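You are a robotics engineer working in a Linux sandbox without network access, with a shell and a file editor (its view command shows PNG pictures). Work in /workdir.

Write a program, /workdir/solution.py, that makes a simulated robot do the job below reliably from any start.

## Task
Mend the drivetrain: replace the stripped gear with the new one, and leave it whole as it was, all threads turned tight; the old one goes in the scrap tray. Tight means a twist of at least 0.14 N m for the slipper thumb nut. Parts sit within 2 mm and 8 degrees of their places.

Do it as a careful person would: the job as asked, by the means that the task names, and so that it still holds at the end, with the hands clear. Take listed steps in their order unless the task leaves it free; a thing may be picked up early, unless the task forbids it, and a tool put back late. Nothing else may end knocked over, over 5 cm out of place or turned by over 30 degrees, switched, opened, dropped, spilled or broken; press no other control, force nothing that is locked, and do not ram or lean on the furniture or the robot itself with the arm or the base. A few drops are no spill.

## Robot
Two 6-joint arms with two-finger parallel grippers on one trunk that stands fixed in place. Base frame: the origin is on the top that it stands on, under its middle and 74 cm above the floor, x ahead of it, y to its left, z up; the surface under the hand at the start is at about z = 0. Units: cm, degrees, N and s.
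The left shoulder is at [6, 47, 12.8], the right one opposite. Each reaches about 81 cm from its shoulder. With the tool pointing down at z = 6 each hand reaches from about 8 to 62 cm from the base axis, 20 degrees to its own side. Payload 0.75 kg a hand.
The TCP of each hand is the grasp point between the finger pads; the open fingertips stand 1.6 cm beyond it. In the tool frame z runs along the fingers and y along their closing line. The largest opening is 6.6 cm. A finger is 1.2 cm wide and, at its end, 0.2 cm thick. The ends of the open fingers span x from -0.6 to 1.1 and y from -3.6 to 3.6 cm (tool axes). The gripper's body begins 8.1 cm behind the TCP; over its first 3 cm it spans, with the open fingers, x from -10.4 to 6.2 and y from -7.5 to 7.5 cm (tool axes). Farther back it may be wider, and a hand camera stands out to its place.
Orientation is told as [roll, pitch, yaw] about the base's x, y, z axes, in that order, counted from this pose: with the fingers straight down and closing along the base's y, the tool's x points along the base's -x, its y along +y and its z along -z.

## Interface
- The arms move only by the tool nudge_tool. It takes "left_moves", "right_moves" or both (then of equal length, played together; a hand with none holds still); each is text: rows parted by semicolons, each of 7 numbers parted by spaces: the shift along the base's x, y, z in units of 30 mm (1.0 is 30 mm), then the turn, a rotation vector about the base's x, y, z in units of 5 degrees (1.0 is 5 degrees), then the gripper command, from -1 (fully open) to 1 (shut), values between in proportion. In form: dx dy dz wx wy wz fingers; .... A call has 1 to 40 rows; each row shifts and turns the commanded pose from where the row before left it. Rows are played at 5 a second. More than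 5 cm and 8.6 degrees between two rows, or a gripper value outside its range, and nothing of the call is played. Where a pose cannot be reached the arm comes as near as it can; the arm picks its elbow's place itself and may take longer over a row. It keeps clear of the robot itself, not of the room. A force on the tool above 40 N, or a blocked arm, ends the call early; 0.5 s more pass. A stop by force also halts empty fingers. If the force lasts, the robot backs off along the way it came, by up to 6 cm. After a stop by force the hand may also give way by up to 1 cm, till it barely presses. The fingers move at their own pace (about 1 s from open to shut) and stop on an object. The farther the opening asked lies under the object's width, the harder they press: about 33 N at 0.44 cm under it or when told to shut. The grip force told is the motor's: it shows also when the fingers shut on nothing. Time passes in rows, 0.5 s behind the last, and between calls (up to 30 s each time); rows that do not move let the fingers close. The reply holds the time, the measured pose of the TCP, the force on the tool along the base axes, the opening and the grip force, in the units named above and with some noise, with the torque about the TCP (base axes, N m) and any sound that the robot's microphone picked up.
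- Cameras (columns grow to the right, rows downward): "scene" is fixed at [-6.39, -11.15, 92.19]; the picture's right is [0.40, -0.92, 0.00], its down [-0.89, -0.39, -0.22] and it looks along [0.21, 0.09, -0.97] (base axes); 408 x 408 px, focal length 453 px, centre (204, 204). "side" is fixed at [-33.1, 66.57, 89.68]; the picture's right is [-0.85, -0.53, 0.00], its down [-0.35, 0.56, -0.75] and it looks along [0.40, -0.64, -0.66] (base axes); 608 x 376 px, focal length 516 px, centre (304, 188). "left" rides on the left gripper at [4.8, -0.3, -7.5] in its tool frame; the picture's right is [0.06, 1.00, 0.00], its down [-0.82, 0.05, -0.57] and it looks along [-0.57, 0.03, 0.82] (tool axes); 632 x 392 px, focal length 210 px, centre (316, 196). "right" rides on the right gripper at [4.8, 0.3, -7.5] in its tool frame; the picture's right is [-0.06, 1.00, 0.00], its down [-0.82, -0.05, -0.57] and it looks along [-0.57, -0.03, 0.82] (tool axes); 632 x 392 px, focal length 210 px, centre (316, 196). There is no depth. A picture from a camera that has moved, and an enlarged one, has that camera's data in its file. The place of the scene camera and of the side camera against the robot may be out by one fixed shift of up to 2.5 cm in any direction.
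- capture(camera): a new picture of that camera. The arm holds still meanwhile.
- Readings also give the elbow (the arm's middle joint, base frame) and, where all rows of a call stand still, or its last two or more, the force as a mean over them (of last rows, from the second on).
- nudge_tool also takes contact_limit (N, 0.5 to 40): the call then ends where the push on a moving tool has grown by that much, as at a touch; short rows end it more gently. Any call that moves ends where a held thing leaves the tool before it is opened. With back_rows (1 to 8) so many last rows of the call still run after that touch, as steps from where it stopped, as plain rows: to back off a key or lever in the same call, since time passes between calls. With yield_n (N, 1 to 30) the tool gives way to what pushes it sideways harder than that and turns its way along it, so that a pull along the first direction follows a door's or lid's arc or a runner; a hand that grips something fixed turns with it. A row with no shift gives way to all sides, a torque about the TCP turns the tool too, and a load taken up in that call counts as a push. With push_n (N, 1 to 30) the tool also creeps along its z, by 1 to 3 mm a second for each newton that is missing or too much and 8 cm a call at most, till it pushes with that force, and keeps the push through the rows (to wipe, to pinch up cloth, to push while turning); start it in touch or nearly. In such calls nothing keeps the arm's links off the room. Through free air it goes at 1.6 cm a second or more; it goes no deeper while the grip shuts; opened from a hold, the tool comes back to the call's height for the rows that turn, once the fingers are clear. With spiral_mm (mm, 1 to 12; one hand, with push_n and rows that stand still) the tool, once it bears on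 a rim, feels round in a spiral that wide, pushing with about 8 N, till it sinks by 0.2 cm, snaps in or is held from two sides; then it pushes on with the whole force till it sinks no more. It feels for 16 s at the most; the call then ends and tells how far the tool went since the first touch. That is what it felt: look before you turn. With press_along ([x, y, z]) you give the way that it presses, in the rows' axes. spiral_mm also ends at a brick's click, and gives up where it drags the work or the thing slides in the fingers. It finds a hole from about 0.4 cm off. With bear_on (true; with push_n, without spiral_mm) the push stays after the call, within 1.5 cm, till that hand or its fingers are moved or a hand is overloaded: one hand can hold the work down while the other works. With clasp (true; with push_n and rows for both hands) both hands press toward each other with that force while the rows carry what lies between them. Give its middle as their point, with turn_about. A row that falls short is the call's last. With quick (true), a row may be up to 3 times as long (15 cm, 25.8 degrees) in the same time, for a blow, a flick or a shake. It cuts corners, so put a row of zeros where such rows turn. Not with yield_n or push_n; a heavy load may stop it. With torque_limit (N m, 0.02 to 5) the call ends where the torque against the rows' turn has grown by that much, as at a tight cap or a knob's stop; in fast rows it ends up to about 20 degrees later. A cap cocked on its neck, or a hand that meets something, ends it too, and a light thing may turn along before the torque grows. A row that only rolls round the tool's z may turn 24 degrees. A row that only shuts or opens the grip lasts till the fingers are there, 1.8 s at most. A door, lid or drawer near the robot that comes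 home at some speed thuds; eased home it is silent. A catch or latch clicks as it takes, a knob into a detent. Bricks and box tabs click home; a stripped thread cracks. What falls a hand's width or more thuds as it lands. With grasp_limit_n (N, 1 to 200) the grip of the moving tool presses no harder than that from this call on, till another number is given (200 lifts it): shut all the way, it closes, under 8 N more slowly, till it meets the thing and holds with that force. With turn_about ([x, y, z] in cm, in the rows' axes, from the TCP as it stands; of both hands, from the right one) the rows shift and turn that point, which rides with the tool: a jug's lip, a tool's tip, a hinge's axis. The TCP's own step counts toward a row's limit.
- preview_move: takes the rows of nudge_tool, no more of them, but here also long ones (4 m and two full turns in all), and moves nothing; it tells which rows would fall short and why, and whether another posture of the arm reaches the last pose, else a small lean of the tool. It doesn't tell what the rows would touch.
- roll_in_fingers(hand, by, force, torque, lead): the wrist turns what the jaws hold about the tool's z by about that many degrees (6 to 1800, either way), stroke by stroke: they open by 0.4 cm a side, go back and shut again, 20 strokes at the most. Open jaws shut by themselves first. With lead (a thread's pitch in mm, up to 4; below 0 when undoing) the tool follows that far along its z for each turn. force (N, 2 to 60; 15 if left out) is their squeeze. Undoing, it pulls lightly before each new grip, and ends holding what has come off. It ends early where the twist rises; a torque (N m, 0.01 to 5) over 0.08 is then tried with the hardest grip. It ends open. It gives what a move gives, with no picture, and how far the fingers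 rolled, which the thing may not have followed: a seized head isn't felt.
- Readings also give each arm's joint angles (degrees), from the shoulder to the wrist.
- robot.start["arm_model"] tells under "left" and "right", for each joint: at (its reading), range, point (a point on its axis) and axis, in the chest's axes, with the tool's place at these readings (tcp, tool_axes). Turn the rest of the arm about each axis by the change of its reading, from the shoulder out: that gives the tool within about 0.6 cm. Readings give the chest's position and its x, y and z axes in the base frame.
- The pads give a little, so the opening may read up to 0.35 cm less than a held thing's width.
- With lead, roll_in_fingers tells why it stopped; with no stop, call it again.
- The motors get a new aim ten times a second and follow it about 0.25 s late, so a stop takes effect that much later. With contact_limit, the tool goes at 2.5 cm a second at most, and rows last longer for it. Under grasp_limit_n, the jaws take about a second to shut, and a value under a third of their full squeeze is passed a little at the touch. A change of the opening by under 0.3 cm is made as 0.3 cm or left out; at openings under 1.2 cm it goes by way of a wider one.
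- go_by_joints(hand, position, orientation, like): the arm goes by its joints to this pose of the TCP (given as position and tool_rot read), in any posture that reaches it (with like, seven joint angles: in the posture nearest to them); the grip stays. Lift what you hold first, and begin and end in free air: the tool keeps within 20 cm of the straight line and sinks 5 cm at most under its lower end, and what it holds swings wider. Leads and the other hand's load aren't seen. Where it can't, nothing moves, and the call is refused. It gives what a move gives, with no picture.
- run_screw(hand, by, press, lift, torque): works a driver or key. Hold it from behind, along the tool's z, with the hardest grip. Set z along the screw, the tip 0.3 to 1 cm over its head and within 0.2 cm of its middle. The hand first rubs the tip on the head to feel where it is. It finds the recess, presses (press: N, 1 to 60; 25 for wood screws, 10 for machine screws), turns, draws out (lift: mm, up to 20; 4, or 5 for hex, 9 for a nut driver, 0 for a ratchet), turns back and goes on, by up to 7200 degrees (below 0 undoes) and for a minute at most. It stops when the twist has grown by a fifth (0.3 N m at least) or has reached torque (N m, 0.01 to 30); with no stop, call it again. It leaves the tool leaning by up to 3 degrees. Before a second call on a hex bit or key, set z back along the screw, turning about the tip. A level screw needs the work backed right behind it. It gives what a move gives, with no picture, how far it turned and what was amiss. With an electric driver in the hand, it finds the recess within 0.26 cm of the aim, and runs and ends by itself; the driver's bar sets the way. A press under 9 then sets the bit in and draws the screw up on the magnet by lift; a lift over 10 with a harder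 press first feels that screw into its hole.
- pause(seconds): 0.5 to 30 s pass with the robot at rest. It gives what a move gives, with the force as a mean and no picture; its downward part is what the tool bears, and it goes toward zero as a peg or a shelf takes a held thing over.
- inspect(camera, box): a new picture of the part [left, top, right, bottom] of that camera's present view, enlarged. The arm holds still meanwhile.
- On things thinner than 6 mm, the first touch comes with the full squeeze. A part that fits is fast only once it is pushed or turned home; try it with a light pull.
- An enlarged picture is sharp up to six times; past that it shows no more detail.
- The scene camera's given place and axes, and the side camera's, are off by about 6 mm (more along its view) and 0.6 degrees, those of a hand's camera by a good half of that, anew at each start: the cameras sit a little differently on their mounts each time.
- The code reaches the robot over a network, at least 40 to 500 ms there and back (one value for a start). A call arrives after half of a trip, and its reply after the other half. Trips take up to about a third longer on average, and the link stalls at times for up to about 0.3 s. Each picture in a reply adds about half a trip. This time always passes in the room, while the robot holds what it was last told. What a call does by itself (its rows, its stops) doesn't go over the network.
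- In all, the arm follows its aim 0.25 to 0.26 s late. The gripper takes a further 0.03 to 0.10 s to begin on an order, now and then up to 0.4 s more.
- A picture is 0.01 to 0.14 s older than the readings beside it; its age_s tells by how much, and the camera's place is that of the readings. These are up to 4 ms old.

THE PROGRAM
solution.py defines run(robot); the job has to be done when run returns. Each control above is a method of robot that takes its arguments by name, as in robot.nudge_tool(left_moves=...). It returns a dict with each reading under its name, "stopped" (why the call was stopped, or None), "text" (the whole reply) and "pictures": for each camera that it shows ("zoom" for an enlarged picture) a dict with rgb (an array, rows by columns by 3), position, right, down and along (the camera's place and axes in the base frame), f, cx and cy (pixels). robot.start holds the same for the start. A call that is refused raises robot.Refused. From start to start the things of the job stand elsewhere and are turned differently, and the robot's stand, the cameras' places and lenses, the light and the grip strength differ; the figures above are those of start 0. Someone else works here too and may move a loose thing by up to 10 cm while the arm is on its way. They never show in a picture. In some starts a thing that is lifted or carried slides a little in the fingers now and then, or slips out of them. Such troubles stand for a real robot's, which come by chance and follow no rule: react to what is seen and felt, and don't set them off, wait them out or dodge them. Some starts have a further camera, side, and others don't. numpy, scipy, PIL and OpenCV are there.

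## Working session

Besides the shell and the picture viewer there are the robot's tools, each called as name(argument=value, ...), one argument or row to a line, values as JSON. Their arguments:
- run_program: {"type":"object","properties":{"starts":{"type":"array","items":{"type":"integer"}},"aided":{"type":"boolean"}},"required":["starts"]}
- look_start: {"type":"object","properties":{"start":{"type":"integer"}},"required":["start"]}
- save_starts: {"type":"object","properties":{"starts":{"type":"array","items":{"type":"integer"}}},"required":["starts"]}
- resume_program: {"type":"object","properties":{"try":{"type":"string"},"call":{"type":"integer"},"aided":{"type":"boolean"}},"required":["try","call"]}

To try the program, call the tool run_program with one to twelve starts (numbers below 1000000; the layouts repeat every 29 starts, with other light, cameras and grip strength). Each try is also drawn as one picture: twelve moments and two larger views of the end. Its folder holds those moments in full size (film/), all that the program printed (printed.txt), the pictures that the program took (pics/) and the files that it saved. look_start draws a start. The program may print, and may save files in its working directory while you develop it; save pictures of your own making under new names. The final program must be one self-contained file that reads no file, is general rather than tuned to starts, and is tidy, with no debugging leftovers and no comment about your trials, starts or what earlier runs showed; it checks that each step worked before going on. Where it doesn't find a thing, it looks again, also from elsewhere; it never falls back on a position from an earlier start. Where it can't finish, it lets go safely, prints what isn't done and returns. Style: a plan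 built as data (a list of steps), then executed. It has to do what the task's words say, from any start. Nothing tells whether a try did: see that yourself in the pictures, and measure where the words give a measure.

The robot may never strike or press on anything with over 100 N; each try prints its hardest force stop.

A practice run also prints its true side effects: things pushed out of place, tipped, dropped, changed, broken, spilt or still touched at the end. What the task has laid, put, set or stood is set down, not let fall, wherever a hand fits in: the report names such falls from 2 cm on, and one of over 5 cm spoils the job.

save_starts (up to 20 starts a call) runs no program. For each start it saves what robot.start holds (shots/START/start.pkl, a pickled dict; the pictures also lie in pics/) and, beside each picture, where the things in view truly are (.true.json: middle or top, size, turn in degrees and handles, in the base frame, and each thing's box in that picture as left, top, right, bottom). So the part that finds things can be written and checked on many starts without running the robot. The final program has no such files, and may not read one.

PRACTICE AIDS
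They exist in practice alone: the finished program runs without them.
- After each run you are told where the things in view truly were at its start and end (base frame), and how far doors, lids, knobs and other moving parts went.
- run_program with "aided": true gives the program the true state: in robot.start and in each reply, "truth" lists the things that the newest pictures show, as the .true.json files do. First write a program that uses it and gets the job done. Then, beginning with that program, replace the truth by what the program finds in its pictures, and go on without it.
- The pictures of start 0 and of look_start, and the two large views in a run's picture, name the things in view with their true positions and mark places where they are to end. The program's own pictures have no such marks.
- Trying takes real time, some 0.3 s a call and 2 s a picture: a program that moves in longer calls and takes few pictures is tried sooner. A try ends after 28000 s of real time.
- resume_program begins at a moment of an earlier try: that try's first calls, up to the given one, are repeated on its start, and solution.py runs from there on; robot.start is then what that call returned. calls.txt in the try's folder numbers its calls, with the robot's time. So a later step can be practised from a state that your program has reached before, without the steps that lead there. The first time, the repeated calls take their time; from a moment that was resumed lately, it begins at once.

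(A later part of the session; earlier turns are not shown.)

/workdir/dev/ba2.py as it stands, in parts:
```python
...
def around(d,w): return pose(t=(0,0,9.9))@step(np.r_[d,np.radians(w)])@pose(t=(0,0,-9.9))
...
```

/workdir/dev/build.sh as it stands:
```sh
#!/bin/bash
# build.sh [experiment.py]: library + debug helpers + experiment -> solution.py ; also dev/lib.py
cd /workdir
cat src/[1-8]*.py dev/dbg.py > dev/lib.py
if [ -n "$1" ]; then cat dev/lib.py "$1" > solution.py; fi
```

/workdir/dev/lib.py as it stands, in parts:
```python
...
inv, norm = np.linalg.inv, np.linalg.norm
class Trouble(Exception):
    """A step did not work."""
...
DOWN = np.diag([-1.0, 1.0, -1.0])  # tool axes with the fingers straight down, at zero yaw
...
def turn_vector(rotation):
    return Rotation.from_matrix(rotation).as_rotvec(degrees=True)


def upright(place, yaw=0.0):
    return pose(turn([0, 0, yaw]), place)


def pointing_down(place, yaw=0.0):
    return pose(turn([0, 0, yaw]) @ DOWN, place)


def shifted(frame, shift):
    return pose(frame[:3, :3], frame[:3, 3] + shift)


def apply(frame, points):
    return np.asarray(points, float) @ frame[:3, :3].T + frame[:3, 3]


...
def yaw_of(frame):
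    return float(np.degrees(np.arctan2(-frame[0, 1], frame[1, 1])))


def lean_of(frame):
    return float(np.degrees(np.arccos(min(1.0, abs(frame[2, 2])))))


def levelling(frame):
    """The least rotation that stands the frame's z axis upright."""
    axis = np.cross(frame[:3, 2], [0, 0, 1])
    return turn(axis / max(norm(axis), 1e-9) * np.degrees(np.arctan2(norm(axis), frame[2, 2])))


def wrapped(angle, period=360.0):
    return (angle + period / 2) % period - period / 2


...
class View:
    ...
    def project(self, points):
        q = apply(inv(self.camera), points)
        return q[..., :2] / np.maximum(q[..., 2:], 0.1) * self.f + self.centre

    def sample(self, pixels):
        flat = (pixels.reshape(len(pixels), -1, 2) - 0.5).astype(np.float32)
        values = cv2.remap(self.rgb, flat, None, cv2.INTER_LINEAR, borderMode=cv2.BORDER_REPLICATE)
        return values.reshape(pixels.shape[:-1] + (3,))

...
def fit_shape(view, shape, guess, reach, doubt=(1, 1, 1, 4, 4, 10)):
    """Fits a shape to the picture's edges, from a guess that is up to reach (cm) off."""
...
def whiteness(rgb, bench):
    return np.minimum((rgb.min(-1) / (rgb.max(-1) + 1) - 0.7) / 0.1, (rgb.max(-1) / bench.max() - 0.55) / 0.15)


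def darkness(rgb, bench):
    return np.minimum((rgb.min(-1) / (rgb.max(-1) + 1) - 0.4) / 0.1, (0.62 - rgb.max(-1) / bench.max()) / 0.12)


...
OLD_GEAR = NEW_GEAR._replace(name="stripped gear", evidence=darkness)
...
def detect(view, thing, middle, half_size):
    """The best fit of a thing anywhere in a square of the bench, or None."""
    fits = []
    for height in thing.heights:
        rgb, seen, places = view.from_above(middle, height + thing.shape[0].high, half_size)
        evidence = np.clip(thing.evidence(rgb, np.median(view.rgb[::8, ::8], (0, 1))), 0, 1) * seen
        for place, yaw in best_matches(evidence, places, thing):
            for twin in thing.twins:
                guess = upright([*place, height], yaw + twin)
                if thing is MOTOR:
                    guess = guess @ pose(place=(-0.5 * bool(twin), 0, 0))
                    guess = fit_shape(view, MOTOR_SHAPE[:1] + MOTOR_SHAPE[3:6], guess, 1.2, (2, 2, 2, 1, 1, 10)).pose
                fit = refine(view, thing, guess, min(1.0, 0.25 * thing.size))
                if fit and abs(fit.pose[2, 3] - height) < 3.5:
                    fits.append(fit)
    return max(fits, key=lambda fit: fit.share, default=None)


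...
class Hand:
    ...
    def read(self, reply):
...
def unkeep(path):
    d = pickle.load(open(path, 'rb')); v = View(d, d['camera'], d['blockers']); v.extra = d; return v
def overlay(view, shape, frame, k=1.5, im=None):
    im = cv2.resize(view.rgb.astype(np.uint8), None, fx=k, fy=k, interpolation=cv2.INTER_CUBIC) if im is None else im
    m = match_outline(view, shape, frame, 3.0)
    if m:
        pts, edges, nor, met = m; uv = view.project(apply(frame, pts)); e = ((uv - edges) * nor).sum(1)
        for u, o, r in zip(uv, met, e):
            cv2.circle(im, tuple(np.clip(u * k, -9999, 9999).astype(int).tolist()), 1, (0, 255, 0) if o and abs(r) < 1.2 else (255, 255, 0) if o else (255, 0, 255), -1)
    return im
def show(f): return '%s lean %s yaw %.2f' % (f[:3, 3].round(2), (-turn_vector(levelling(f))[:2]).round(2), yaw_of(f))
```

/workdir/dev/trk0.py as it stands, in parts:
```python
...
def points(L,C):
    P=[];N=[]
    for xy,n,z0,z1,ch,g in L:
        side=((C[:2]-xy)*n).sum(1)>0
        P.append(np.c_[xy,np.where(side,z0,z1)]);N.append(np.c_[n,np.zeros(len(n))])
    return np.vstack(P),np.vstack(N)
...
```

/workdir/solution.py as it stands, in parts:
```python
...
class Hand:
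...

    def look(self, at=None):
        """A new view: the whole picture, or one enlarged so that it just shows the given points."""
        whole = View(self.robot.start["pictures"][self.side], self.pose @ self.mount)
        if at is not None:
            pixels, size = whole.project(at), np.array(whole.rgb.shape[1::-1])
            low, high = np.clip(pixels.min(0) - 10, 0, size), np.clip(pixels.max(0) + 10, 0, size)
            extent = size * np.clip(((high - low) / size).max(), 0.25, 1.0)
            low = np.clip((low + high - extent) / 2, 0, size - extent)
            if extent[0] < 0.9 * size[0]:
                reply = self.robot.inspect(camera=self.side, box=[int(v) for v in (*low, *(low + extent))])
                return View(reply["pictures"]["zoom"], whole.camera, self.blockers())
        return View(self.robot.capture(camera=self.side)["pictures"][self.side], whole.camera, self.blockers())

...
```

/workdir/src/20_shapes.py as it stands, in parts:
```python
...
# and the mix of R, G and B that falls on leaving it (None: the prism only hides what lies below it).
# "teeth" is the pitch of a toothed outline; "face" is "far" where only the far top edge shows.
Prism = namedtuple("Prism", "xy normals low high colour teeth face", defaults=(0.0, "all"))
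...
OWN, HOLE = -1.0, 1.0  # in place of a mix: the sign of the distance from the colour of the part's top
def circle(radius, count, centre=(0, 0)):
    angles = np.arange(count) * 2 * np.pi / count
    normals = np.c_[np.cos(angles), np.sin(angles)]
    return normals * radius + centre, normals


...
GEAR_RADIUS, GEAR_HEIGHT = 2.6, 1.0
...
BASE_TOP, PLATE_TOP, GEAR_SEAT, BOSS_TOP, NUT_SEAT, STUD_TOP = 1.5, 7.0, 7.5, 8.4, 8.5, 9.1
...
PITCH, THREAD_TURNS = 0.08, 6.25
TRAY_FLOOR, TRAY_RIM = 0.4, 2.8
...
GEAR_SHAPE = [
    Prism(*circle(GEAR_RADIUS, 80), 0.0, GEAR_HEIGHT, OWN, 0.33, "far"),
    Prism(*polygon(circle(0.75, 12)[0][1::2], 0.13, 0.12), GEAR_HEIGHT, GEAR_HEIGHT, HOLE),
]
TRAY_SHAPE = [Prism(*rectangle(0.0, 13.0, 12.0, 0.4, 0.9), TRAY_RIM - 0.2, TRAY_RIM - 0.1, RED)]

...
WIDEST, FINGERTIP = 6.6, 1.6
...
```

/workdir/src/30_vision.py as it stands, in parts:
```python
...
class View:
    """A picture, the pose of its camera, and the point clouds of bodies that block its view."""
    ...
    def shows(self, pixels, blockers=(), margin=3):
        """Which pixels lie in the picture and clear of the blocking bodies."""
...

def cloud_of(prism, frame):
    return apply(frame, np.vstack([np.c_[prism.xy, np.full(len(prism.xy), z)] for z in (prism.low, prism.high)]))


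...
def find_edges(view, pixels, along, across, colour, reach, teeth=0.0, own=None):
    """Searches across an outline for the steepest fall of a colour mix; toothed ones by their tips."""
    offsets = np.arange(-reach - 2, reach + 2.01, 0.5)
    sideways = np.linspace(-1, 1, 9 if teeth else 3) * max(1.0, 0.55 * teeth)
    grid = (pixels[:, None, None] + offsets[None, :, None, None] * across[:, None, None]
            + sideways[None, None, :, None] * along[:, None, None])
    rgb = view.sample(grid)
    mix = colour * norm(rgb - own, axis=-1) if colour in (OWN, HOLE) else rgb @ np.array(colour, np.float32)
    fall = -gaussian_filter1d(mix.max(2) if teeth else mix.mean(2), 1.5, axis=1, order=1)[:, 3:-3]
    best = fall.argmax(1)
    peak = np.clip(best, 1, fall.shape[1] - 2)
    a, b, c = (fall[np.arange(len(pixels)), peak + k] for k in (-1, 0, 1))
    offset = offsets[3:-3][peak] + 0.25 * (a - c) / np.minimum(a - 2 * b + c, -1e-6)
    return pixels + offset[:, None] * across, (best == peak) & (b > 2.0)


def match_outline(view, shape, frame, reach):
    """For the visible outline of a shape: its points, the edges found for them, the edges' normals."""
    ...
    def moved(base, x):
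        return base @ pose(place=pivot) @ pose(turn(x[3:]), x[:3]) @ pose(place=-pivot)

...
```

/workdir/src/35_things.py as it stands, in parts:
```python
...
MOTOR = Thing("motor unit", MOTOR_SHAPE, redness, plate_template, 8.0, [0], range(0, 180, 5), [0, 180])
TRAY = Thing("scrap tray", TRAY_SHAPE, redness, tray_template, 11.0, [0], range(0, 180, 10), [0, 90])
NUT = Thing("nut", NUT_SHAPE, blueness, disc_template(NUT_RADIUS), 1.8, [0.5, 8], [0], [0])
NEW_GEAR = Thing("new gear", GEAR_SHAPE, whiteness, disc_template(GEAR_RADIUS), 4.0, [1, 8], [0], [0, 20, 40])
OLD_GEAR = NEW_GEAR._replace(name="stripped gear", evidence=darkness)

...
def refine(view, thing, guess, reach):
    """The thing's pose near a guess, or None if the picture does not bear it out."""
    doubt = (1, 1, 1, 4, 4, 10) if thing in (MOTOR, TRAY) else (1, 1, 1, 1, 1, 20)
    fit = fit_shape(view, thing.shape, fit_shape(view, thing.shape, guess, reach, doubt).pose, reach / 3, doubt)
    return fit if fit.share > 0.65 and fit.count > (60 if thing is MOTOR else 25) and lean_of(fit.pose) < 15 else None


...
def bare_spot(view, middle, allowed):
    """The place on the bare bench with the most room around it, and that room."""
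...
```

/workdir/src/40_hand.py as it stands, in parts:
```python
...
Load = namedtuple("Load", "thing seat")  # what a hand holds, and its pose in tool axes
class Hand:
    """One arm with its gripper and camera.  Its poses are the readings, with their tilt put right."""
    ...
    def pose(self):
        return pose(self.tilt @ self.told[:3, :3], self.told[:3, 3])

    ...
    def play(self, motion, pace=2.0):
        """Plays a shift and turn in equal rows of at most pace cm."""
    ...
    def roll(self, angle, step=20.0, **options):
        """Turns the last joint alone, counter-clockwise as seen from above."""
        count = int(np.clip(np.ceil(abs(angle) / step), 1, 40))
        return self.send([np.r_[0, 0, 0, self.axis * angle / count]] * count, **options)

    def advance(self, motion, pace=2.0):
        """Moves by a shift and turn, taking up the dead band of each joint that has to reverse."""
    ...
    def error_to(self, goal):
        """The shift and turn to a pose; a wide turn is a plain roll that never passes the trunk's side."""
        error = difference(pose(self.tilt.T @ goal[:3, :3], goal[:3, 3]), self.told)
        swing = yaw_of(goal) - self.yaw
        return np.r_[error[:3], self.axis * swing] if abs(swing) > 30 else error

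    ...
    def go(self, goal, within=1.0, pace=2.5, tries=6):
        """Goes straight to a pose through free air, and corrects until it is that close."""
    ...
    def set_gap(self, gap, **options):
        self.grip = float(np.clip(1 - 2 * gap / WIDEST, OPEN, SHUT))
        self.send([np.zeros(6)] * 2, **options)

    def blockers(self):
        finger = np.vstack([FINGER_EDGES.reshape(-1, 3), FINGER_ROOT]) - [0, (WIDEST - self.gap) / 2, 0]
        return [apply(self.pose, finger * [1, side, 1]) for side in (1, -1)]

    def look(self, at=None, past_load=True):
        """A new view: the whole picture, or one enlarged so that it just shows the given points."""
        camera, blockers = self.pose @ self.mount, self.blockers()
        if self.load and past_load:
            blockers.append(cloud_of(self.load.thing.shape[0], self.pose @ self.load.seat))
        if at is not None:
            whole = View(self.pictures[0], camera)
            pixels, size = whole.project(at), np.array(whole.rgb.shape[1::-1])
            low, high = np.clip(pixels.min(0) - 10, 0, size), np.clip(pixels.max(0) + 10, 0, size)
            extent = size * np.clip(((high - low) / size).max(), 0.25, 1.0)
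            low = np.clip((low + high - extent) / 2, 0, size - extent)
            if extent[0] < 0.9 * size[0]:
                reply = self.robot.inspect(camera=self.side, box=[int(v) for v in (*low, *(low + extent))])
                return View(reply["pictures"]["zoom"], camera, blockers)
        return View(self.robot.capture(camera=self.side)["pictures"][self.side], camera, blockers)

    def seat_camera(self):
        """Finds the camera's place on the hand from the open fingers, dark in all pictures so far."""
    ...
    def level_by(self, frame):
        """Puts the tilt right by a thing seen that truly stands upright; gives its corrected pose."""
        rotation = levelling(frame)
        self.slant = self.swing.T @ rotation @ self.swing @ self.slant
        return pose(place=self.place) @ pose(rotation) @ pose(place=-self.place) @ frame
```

View /workdir/dev/m.png

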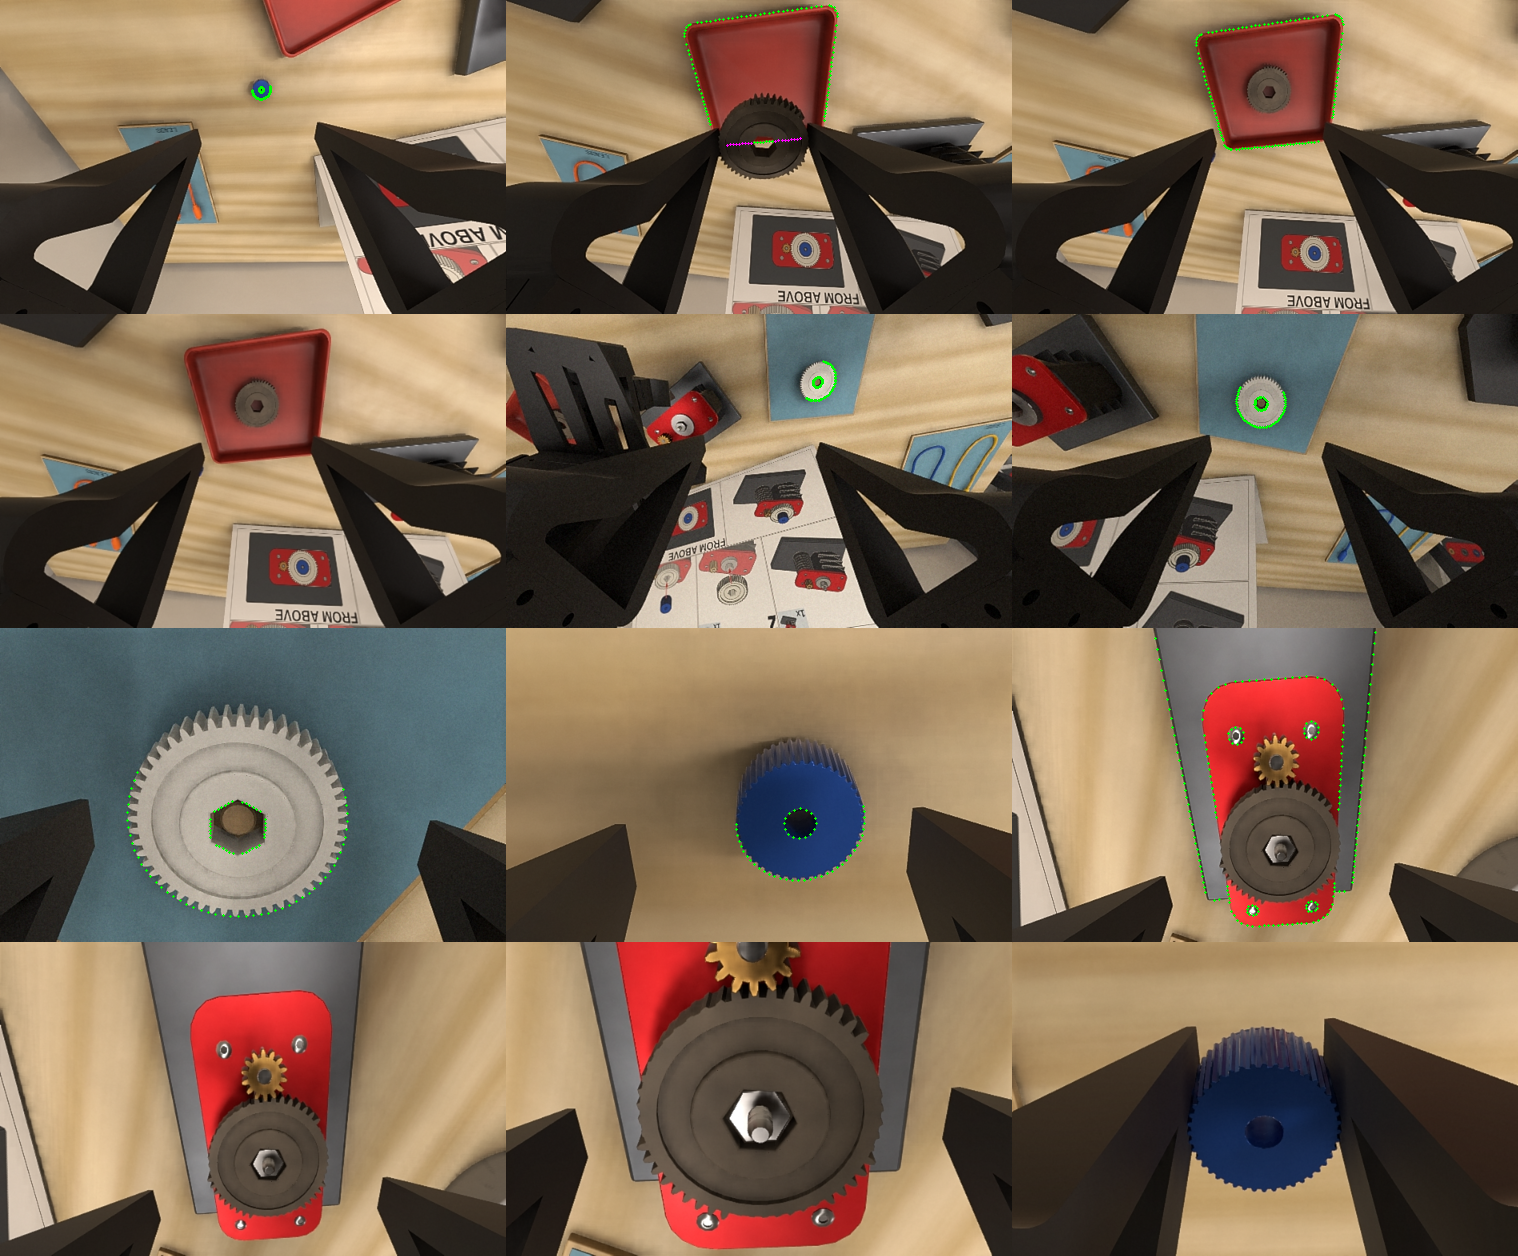

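```bash
cd /workdir; python3 - <<'E'
s=open('src/35_things.py').read()
s=s.replace("(rgb.max(-1) / bench.max() - 0.55) / 0.15","(rgb.max(-1) / bench - 0.55) / 0.15").replace("(0.62 - rgb.max(-1) / bench.max()) / 0.12","(0.68 - rgb.max(-1) / bench) / 0.12")
s=s.replace("np.median(view.rgb[::8, ::8], (0, 1))","np.percentile(view.rgb[::8, ::8, 0], 80)")
open('src/35_things.py','w').write(s)
E
dev/build.sh; cat > dev/c4.py <<'E'
import sys; sys.path.insert(0,'/workdir/dev')
from lib import *
import time
d='/workdir/runs/014_start0/'; ims=[]
for n,g in (('v017_tray',[15.6,-23.8,.5]),('v009_m',[18.3,-.5,7.6]),('v011_old',[18.3,-.5,7.6]),('v014_oldheld',None),('v015_tray',None),('v016_tray',None)):
    v=unkeep(d+n+'.pkl'); t=OLD_GEAR
    if g is None: g=apply(v.extra['tool'],[0,0,1.45])
    fs=[]
    for y in (0,20,40):
        f=fit_shape(v,t.shape,upright(g,y),0.6,(1,1,1,1,1,20)); fs.append(fit_shape(v,t.shape,f.pose,0.2,(1,1,1,1,1,20)))
    f=max(fs,key=lambda f:f.share); dd=detect(v,t,g,12)
    print(n,g,show(f.pose),round(f.share,2),f.count, dd and show(dd.pose), v.sample(v.project(apply(f.pose,[[1.7,0,1]]))), np.percentile(v.rgb[::8, ::8, 0], 80))
    im=overlay(v,t.shape,f.pose,2); c=(v.project(apply(f.pose,[0,0,1]))*2).astype(int); r=int(3.4*2*v.f/norm(v.camera[:3,3]-g))
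    ims.append(cv2.resize(cv2.getRectSubPix(im,(2*r,2*r),(float(c[0]),float(c[1]))),(450,450)))
cv2.imwrite('/workdir/dev/m.png',np.vstack([np.hstack(ims[k:k+3]) for k in (0,3)])[...,::-1])
E
python3 dev/c4.py
```

```text
v017_tray [15.6, -23.8, 0.5] [ 15.85 -23.76  -0.65] lean [-0.27 -0.38] yaw 12.56 0.97 88 [ 15.85 -23.76  -0.65] lean [-0.27 -0.36] yaw 12.54 [[101.     86.594  71.594]] 199.0
v009_m [18.3, -0.5, 7.6] [18.26 -0.52  7.53] lean [-0.33 -0.78] yaw -13.94 0.61 55 None [[88.924 76.58  64.719]] 209.0
v011_old [18.3, -0.5, 7.6] [18.09 -0.19  7.01] lean [-2.42  0.22] yaw 48.26 0.61 54 None [[100.547  87.016  73.438]] 195.0
v014_oldheld [18.376 -0.381 13.59 ] [18.33 -0.29 13.62] lean [-0.29 -0.03] yaw 45.31 0.85 57 None [[90.745 79.    67.161]] 194.0
v015_tray [ 15.915 -23.638  12.35 ] [ 15.99 -23.61  11.94] lean [-0.65  1.1 ] yaw 11.68 0.75 51 None [[72.926 62.209 51.844]] 190.0
v016_tray [ 15.752 -23.673   2.54 ] [ 15.88 -23.62   2.07] lean [-0.28  1.31] yaw 11.28 0.84 58 [ 15.88 -23.62   2.06] lean [-0.26  1.26] yaw 11.28 [[70.    59.781 49.   ]] 196.0
```

View /workdir/dev/m.png

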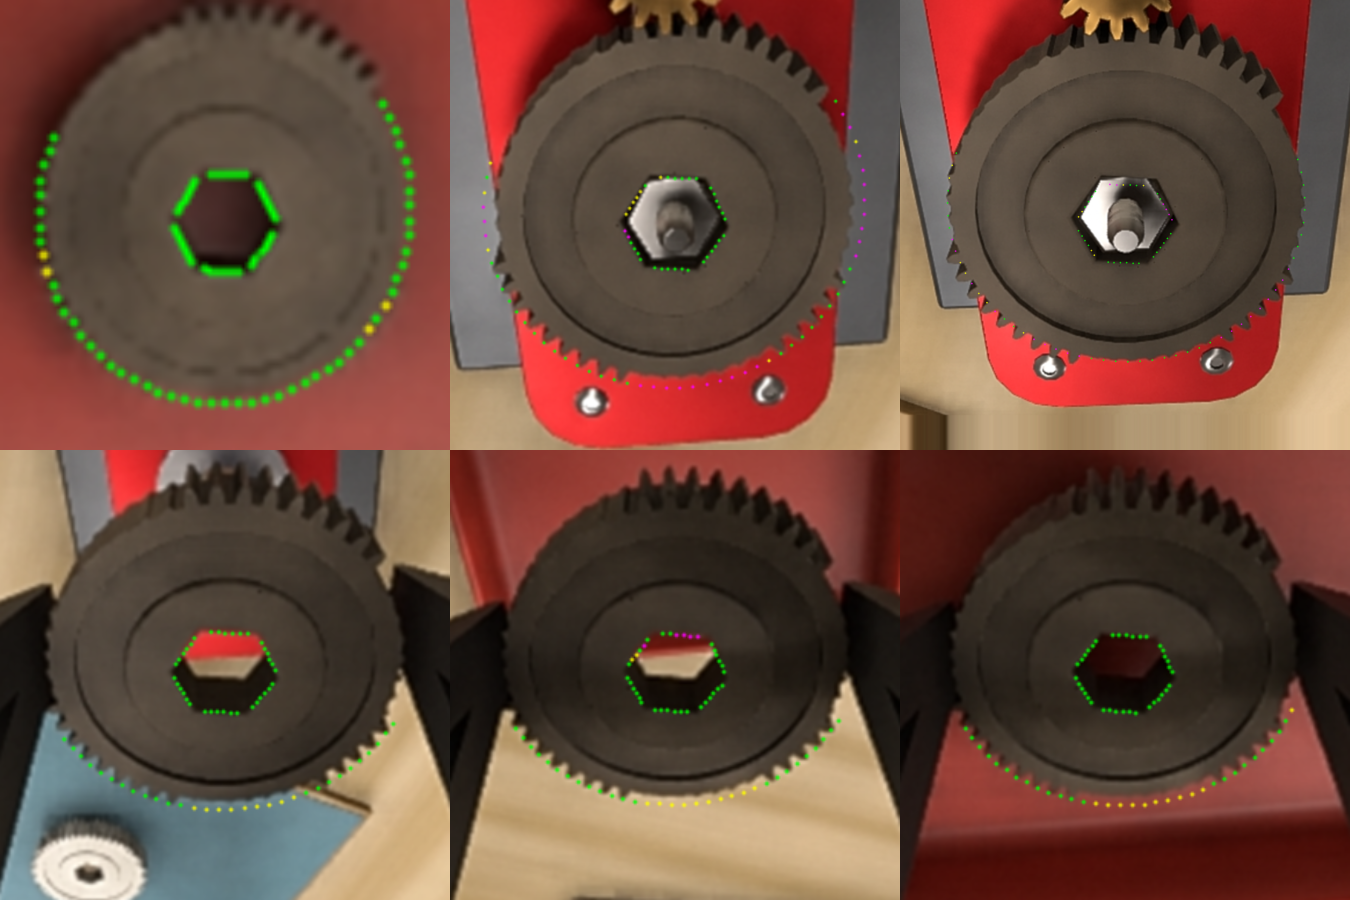

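```bash
cd /workdir; python3 - <<'E'
s=open('src/20_shapes.py').read()
s=s.replace('''TRAY_SHAPE =''','''STRIPPED_SHAPE = [Prism(*circle(2.4, 80), 0.0, GEAR_HEIGHT, OWN, -0.33, "far"), GEAR_SHAPE[1]]
TRAY_SHAPE =''')
s=s.replace('''# "teeth" is the pitch of a toothed outline; "face" is "far" where only the far top edge shows.''','''# "teeth" is the pitch of a toothed outline, below 0 where it follows the roots instead of the tips;
# "face" is "far" where only the far top edge shows well.''')
open('src/20_shapes.py','w').write(s)
s=open('src/30_vision.py').read()
s=s.replace("max(1.0, 0.55 * teeth)","max(1.0, 0.55 * abs(teeth))")
s=s.replace("    fall = -gaussian_filter1d(mix.max(2) if teeth else mix.mean(2), 1.5, axis=1, order=1)[:, 3:-3]",
"    profile = mix.max(2) if teeth > 0 else mix.min(2) if teeth < 0 else mix.mean(2)\n    fall = -gaussian_filter1d(profile, 1.5, axis=1, order=1)[:, 3:-3]")
s=s.replace("; toothed ones by their tips.",".")
open('src/30_vision.py','w').write(s)
s=open('src/35_things.py').read()
s=s.replace('name="stripped gear", evidence=darkness','name="stripped gear", shape=STRIPPED_SHAPE, evidence=darkness')
s=s.replace("if thing in (MOTOR, TRAY) else","if thing is MOTOR or thing is TRAY else")
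open('src/35_things.py','w').write(s)
s=open('src/40_hand.py').read()
s=s.replace('''    def look(self, at=None, past_load=True):
        """A new view: the whole picture, or one enlarged so that it just shows the given points."""
        camera, blockers = self.pose @ self.mount, self.blockers()
        if self.load and past_load:
            blockers.append(cloud_of(self.load.thing.shape[0], self.pose @ self.load.seat))
''','''    def look(self, at=None):
        """A new view: the whole picture, or one enlarged so that it just shows the given points."""
        camera, blockers = self.pose @ self.mount, self.blockers()
''')
s=s.replace('''        return [apply(self.pose, finger * [1, side, 1]) for side in (1, -1)]
''','''        held = [cloud_of(self.load.thing.shape[0], self.pose @ self.load.seat, 1.1)] if self.load else []
        return [apply(self.pose, finger * [1, side, 1]) for side in (1, -1)] + held
''')
open('src/40_hand.py','w').write(s)
s=open('src/30_vision.py').read()
s=s.replace('''def cloud_of(prism, frame):
    return apply(frame, np.vstack([np.c_[prism.xy, np.full(len(prism.xy), z)] for z in (prism.low, prism.high)]))''','''def cloud_of(prism, frame, widened=1.0):
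    rings = [np.c_[prism.xy * widened, np.full(len(prism.xy), z)] for z in (prism.low, prism.high)]
    return apply(frame, np.vstack(rings))''')
open('src/30_vision.py','w').write(s)
E
cat > src/50_handling.py <<'E'
# ----------------------------------------------------------------------------------------- handling

TRAVEL = 14.5  # the TCP's height at which a held part clears everything on the bench
LOOKOUTS = [(17, 3, 23), (17, 22, 21), (26, 12, 22), (26, 30, 21), (12, 12, 23), (17, -8, 24)]  # y to the hand's side
REST = (24, 32, 22)
SQUEEZE = 20  # N


def width_of(part):
    return 2 * min(norm(part.shape[0].xy[0]), 2.5) if part is NUT else 5.0


class Bench:
    """The two hands, where each thing was last seen, and the ways of finding and handling them."""

    def __init__(self, robot):
        self.left, self.right = Hand(robot, "left"), Hand(robot, "right")
        self.at = {}

    def travel(self, hand, place, yaw=0.0):
        """Rises clear of everything, then goes across."""
        if hand.place[2] < TRAVEL - 1 and norm(hand.place[:2] - place[:2]) > 1.5:
            hand.go(pointing_down([*hand.place[:2], TRAVEL], hand.yaw), 1.5)
        hand.go(pointing_down(place, yaw), 1.0)

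    def retire(self, hand):
        self.travel(hand, np.array(REST) * [1, hand.sign, 1])

    def see(self, hand, thing):
        """Looks for a thing from where the hand stands: closely at its last place, then all around."""
        fit, guess = None, self.at.get(thing.name)
        if guess is not None:
            view = hand.look(np.vstack([cloud_of(prism, guess, 1.2) for prism in thing.shape[:2]]))
            fit = refine(view, thing, guess, 0.6)
        fit = fit or detect(hand.look(), thing, hand.place, 24)
        if fit:
            self.at[thing.name] = hand.level_by(fit.pose) if thing is MOTOR or thing is TRAY else fit.pose
        return fit is not None

    def find(self, hand, thing):
        """Looks for a thing from one lookout after another."""
        for place in LOOKOUTS:
            self.travel(hand, np.array(place) * [1, hand.sign, 1])
            if self.see(hand, thing):
                return self.at[thing.name]
        raise Trouble(f"the {thing.name} is not to be seen")

    def approach(self, hand, thing, yaw, stages):
        """Comes down over a thing by (height, tolerance) stages, and anew whenever it has moved."""
        if thing.name not in self.at:
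            self.find(hand, thing)
        for _ in range(5):
            self.travel(hand, [*self.at[thing.name][:2, 3], TRAVEL], yaw)
            for height, within in [(None, 2.0)] + stages:
                before = self.at[thing.name][:3, 3]
                if height:
                    hand.go(pointing_down(before + [0, 0, height], yaw), within)
                if not self.see(hand, thing):
                    self.find(hand, thing)
                    break
                if norm(self.at[thing.name][:2, 3] - before[:2]) > max(within, 0.7):
                    break
            else:
                return self.at[thing.name]
        raise Trouble(f"the {thing.name} does not stay in place")

    def grasp(self, hand, part, frame):
        hand.set_gap(0, grasp_limit_n=SQUEEZE)
        if abs(hand.gap - width_of(part) + 0.15) > 0.4:
            raise Trouble(f"the fingers missed the {part.name}")
        hand.load = Load(part, inv(hand.pose) @ frame)

    def check_load(self, hand):
        """Measures how the held part sits in the fingers."""
        part, seat = hand.load
        if hand.gap < width_of(part) - 0.8:
            raise Trouble(f"the {part.name} has slipped from the fingers")
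        view = hand.look(cloud_of(part.shape[0], hand.pose @ seat, 1.3))
        view.blockers = []
        fit = refine(view, part, hand.pose @ seat, 0.4)
        if not fit:
            raise Trouble(f"the {part.name} is not where it should be in the fingers")
        hand.load = Load(part, inv(hand.pose) @ fit.pose)

    def pick(self, hand, part, yaw, margin):
        """Takes a loose part from above, with the fingertips that far above its underside."""
        hand.set_gap(min(WIDEST, width_of(part) + 2.4))
        height = FINGERTIP + margin
        frame = self.approach(hand, part, yaw, [(height + 4, 0.4), (height + 1.5, 0.12), (height, 0.08)])
        self.grasp(hand, part, frame)
        hand.advance(np.array([0, 0, 1.5, 0, 0, 0]), 0.4)
        self.check_load(hand)

    def sink(self, hand, depth, step=0.4):
        """Lowers the hand until it bears on something; gives how far it then lags, or 0 if it does not."""
        start, sent = hand.place[2], 0.0
        while sent < depth:
            sent += step
            hand.advance(np.array([0, 0, -step, 0, 0, 0]), 0.2)
            lag = sent - (start - hand.place[2])
            if lag > 0.35:
                return lag
        return 0.0

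    def release(self, hand, lag):
        """Takes the push off, opens, and rises clear."""
        part, seat = hand.load
        hand.play(np.array([0, 0, lag, 0, 0, 0]), 0.3)
        self.at[part.name], hand.load = hand.pose @ seat, None
        hand.set_gap(min(WIDEST, width_of(part) + 2.4))
        hand.advance(np.array([0, 0, 3.0, 0, 0, 0]), 0.75)

    def set_down(self, hand, place):
        """Stands the held part on a surface."""
        above = np.array(place) + [0, 0, hand.load.seat[2, 3] + 0.7]
        hand.go(pointing_down(above, hand.yaw), 0.5)
        self.check_load(hand)
        self.release(hand, self.sink(hand, 2.4))


E
cat > src/60_job.py <<'E'
# ------------------------------------------------------------------------------------------ the job

STROKE = (-85.0, 105.0)  # the right hand's yaws at the two ends of a stroke on the nut
NUT_GAP = 3.9


def gear_yaw(motor):
    """The hand's yaw nearest to zero at which both fingers stay well clear of the pinion."""
    across = wrapped(yaw_of(motor), 180)
    return float(np.clip(0, across - 30, across + 30))


class Repair(Bench):
    """The steps of the job.  Each checks its own outcome and raises Trouble if it fell short."""

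    def __init__(self, robot):
        super().__init__(robot)
        self.undone = 0.0  # turns

    def seat_cameras(self):
        for hand in (self.left, self.right):
            self.travel(hand, (18, 22 * hand.sign, 24), -45 * hand.sign)
            hand.pictures.append(hand.robot.capture(camera=hand.side)["pictures"][hand.side])
            self.retire(hand)
            if not hand.seat_camera():
                raise Trouble(f"the {hand.side} camera does not show its fingertips")

    def over_nut(self, yaw, rise):
        self.right.go(pointing_down(apply(self.at[MOTOR.name], [0, 0, NUT_SEAT + rise + FINGERTIP + 0.4]), yaw), 0.2)

    def comes_away(self, hand):
        """Pulls lightly on the held nut, and eases off again if it holds."""
        start = hand.place[2]
        hand.advance(np.array([0, 0, 0.5, 0, 0, 0]), 0.4)
        if hand.place[2] - start > 0.2:
            return True
        hand.advance(np.array([0, 0, -0.5, 0, 0, 0]), 0.4)
        return False

    def unscrew_nut(self):
        hand = self.right
        hand.set_gap(NUT_GAP)
        self.approach(hand, MOTOR, STROKE[0], [(12.3, 0.15)])
        while self.undone < 2 * THREAD_TURNS:
            rise = PITCH * min(self.undone, THREAD_TURNS)
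            self.over_nut(STROKE[0], rise)
            self.grasp(hand, NUT, self.at[MOTOR.name] @ pose(place=(0, 0, NUT_SEAT + rise)))
            start = hand.yaw
            hand.roll(STROKE[1] - start)
            self.undone += (hand.yaw - start) / 360
            if self.undone > THREAD_TURNS - 0.5 and self.comes_away(hand):
                hand.advance(np.array([0, 0, 1.0, 0, 0, 0]), 0.4)
                return self.check_load(hand)
            hand.load = None
            hand.set_gap(NUT_GAP)
            hand.roll(STROKE[0] - hand.yaw)
            self.see(hand, MOTOR)
        raise Trouble("the nut does not come off")

    def set_nut_aside(self):
        hand, shaft = self.right, self.at[MOTOR.name][:2, 3]

        def allowed(places):
            return (norm(places[..., :2] - shaft, axis=-1) > 15) & (places[..., 0] < 31) & (abs(places[..., 1] + 22) < 13)

        self.travel(hand, (25, -25, 17))
        spot, room = bare_spot(hand.look(), hand.place[:2], allowed)
        if room < 2.5:
            raise Trouble("there is no room for the nut")
        self.travel(hand, [*spot[:2], 8])
        self.set_down(hand, spot)

    def scrap_old_gear(self):
        hand = self.right
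        hand.set_gap(WIDEST)
        self.travel(hand, (17, -20, 20))
        self.see(hand, TRAY)
        height = GEAR_SEAT + FINGERTIP
        motor = self.approach(hand, MOTOR, gear_yaw(self.at[MOTOR.name]), [(height + 2, 0.15), (height, 0.12)])
        self.grasp(hand, OLD_GEAR, motor @ pose(place=(0, 0, GEAR_SEAT)))
        hand.advance(np.array([0, 0, 2.4, 0, 0, 0]), 0.25)
        self.check_load(hand)
        tray = self.approach(hand, TRAY, hand.yaw, [(9, 0.6)])
        self.set_down(hand, apply(tray, [0, 0, TRAY_FLOOR]))
        self.retire(hand)

    def align(self, hand, height, within):
        """Brings the held part's underside onto the shaft's axis at that height, its bore square to the hub."""
        motor, (part, seat) = self.at[MOTOR.name], hand.load
        yaw = hand.yaw + (0 if part is NUT else wrapped(yaw_of(motor) - yaw_of(hand.pose @ seat), 60))
        goal = pointing_down([0, 0, 0], yaw)
        return hand.go(shifted(goal, apply(motor, [0, 0, height]) - apply(goal, seat[:3, 3])), within, 0.5, 12)

    def take_new_gear(self):
        hand = self.left
        motor = self.find(hand, MOTOR)
        gear = self.approach(hand, NEW_GEAR, 0, [])
        self.pick(hand, NEW_GEAR, gear_yaw(motor) - wrapped(yaw_of(motor) - yaw_of(gear), 60), 0.1)


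E
cat > dev/dbg.py <<'E'
import pickle, sys, time, traceback
np.set_printoptions(suppress=True, linewidth=200, precision=3)
_N = [0]; CALLS = [0]; VERBOSE = [1]; LAST = {}
def truth(reply, name):
    return next((t for t in reply.get('truth', []) if t['name'] == name), None)
def keep(view, tag, **extra):
    _N[0] += 1
    d = dict(rgb=view.rgb.astype(np.uint8), f=view.f, cx=view.centre[0], cy=view.centre[1], camera=view.camera, blockers=view.blockers, **extra)
    pickle.dump(d, open('v%03d_%s.pkl' % (_N[0], tag), 'wb'))
    cv2.imwrite('v%03d_%s.jpg' % (_N[0], tag), d['rgb'][..., ::-1])
    return view
def unkeep(path):
    d = pickle.load(open(path, 'rb')); v = View(d, d['camera'], d['blockers']); v.extra = d; return v
def overlay(view, shape, frame, k=1.5, im=None):
    im = cv2.resize(view.rgb.astype(np.uint8), None, fx=k, fy=k, interpolation=cv2.INTER_CUBIC) if im is None else im
    m = match_outline(view, shape, frame, 3.0)
    if m:
        pts, edges, nor, met = m; uv = view.project(apply(frame, pts)); e = ((uv - edges) * nor).sum(1)
        for u, o, r in zip(uv, met, e):
            cv2.circle(im, tuple(np.clip(u * k, -9999, 9999).astype(int).tolist()), 1, (0, 255, 0) if o and abs(r) < 1.2 else (255, 255, 0) if o else (255, 0, 255), -1)
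    return im
def show(f): return '%s lean %s yaw %.1f' % (f[:3, 3].round(2), (-turn_vector(levelling(f))[:2]).round(1), yaw_of(f))
def truths(names=('motor unit', 'slipper thumb nut', 'stripped gear', 'new gear')):
    return ' '.join('%s%s y%.0f t%s' % (n[:3], t['centre'], t['yaw'], t['tilt']) for n in names for t in [truth(LAST, n)] if t)
class Spy:
    def __init__(self, robot): self._r, self.start, self.Refused = robot, robot.start, robot.Refused
    def __getattr__(self, name):
        def call(**k):
            r = getattr(self._r, name)(**k); CALLS[0] += 1; LAST.update(r)
            if r.get('stopped') or r.get('sound') or 'out of reach' in r.get('text', '') or 'sound' in r.get('text', ''):
                print('  !! c%d' % CALLS[0], r.get('stopped'), r.get('sound'), [l[:200] for l in r['text'].split('\n') if 'reach' in l or 'sound' in l])
            return r
        return call
def stamp(): return 'c%d t%.0f' % (CALLS[0], LAST.get('time_s', 0))
def brief(h, tag=''):
    r = h.reply
    print(stamp(), tag, h.side[0], h.place, 'yaw %.1f lean %.1f' % (h.yaw, lean_of(h.pose)), 'F', np.round(r[h.side + '_ft_force']), 'Mz', r[h.side + '_moment'][2], 'gap', h.gap, truths())
def wrap(cls, name, after):
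    old = getattr(cls, name)
    def new(self, *a, **k):
        c0 = CALLS[0]; out = old(self, *a, **k); after(self, a, k, out, CALLS[0] - c0); return out
    setattr(cls, name, new)
def instrument():
    global refine, detect
    wrap(Hand, 'look', lambda h, a, k, v, n: keep(v, h.side[0] + ('z' if a else 'w'), tool=h.pose, truth=LAST.get('truth'), gap=h.gap))
    wrap(Hand, 'go', lambda h, a, k, ok, n: (n and VERBOSE[0]) and print('   go', h.side[0], a[0][:3, 3].round(1), 'in', a[1] if len(a) > 1 else 1, 'n', n, '' if ok else 'FAILED', h.error_to(a[0]).round(2)))
    wrap(Hand, 'set_gap', lambda h, a, k, o, n: VERBOSE[0] > 1 and brief(h, 'gap'))
    wrap(Hand, 'roll', lambda h, a, k, o, n: VERBOSE[0] and brief(h, 'roll %.0f' % a[0]))
    wrap(Bench, 'see', lambda b, a, k, o, n: print('  see v%03d' % _N[0], a[0].side[0], a[1].name, ('WIDE ' if n > 1 else '') + (show(b.at[a[1].name]) + ' share %.2f %d' % LAST['fit'][1:] if o else 'NONE'), 'tilt', turn_vector(a[0].tilt)[:2].round(1)))
    wrap(Bench, 'check_load', lambda b, a, k, o, n: print('  load v%03d' % _N[0], a[0].load.thing.name, show(pose(DOWN) @ a[0].load.seat), 'share %.2f %d' % LAST['fit'][1:], 'gap', a[0].gap, truths()))
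    wrap(Bench, 'grasp', lambda b, a, k, o, n: print('  grasp', a[1].name, show(pose(DOWN) @ a[0].load.seat), 'gap', a[0].gap))
    wrap(Bench, 'sink', lambda b, a, k, o, n: brief(a[0], 'sink lag %.2f n %d' % (o, n)))
    wrap(Bench, 'release', lambda b, a, k, o, n: brief(a[0], 'released'))
    old_refine, old_detect = refine, detect
    def refine(*a, **k):
        f = old_refine(*a, **k)
        if f: LAST['fit'] = f
        return f
    def detect(*a, **k):
        f = old_detect(*a, **k)
        if f: LAST['fit'] = f
        return f
def save(job, tag):
    d = {k: v for k, v in job.__dict__.items() if k not in ('left', 'right')}
    for h in (job.left, job.right):
        d[h.side] = {k: v for k, v in h.__dict__.items() if k not in ('robot', 'load')}
        d[h.side]['load'] = h.load and (h.load.thing.name, h.load.seat)
    pickle.dump(dict(job=d, calls=CALLS[0], n=_N[0]), open(tag + '.state', 'wb')); print('=====', tag, stamp(), truths())
def load(robot, path):
    d = pickle.load(open(path, 'rb')); CALLS[0] = d['calls']; job = Repair.__new__(Repair); spy = Spy(robot)
    for k, v in d['job'].items():
        if k in ('left', 'right'):
            h = Hand.__new__(Hand); h.__dict__.update(v); h.robot = spy
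            if h.load: h.load = Load({t.name: t for t in (NUT, NEW_GEAR, OLD_GEAR)}[h.load[0]], h.load[1])
            v = h
        setattr(job, k, v)
    return job
E
cat > dev/e.py <<'E'
def run(robot):
    instrument()
    job = Repair(Spy(robot))
    for name in ('seat_cameras', 'unscrew_nut', 'set_nut_aside', 'scrap_old_gear', 'take_new_gear'):
        try: getattr(job, name)()
        except Trouble as e: print('TROUBLE', e); break
        save(job, name)
E
dev/build.sh dev/e.py; python3 dev/c4.py
```

```text
v017_tray [15.6, -23.8, 0.5] [ 15.58 -23.82   0.45] lean [0.4 0. ] yaw 12.4 0.99 89 [ 15.58 -23.82   0.45] lean [0.4 0. ] yaw 12.4 [[95.285 80.809 66.219]] 199.0
v009_m [18.3, -0.5, 7.6] [18.27 -0.54  7.57] lean [-0.8 -0.7] yaw -13.9 0.85 75 None [[89.318 76.787 65.281]] 209.0
v011_old [18.3, -0.5, 7.6] [18.23 -0.51  7.63] lean [-0.6 -0.2] yaw -14.6 0.87 77 None [[93.    80.977 67.977]] 195.0
v014_oldheld [18.376 -0.381 13.59 ] [18.34 -0.29 13.62] lean [-0.  -0.2] yaw -14.8 0.99 69 None [[83.95  72.438 62.219]] 194.0
v015_tray [ 15.915 -23.638  12.35 ] [ 15.99 -23.62  11.95] lean [-0.7  1. ] yaw 11.6 0.86 61 None [[72.73  62.041 51.625]] 190.0
v016_tray [ 15.752 -23.673   2.54 ] [ 15.84 -23.64   2.12] lean [-0.5  1.7] yaw 11.1 0.96 69 [ 15.85 -23.64   2.11] lean [-0.5  1.7] yaw 11.2 [[70.    59.688 49.   ]] 196.0
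```

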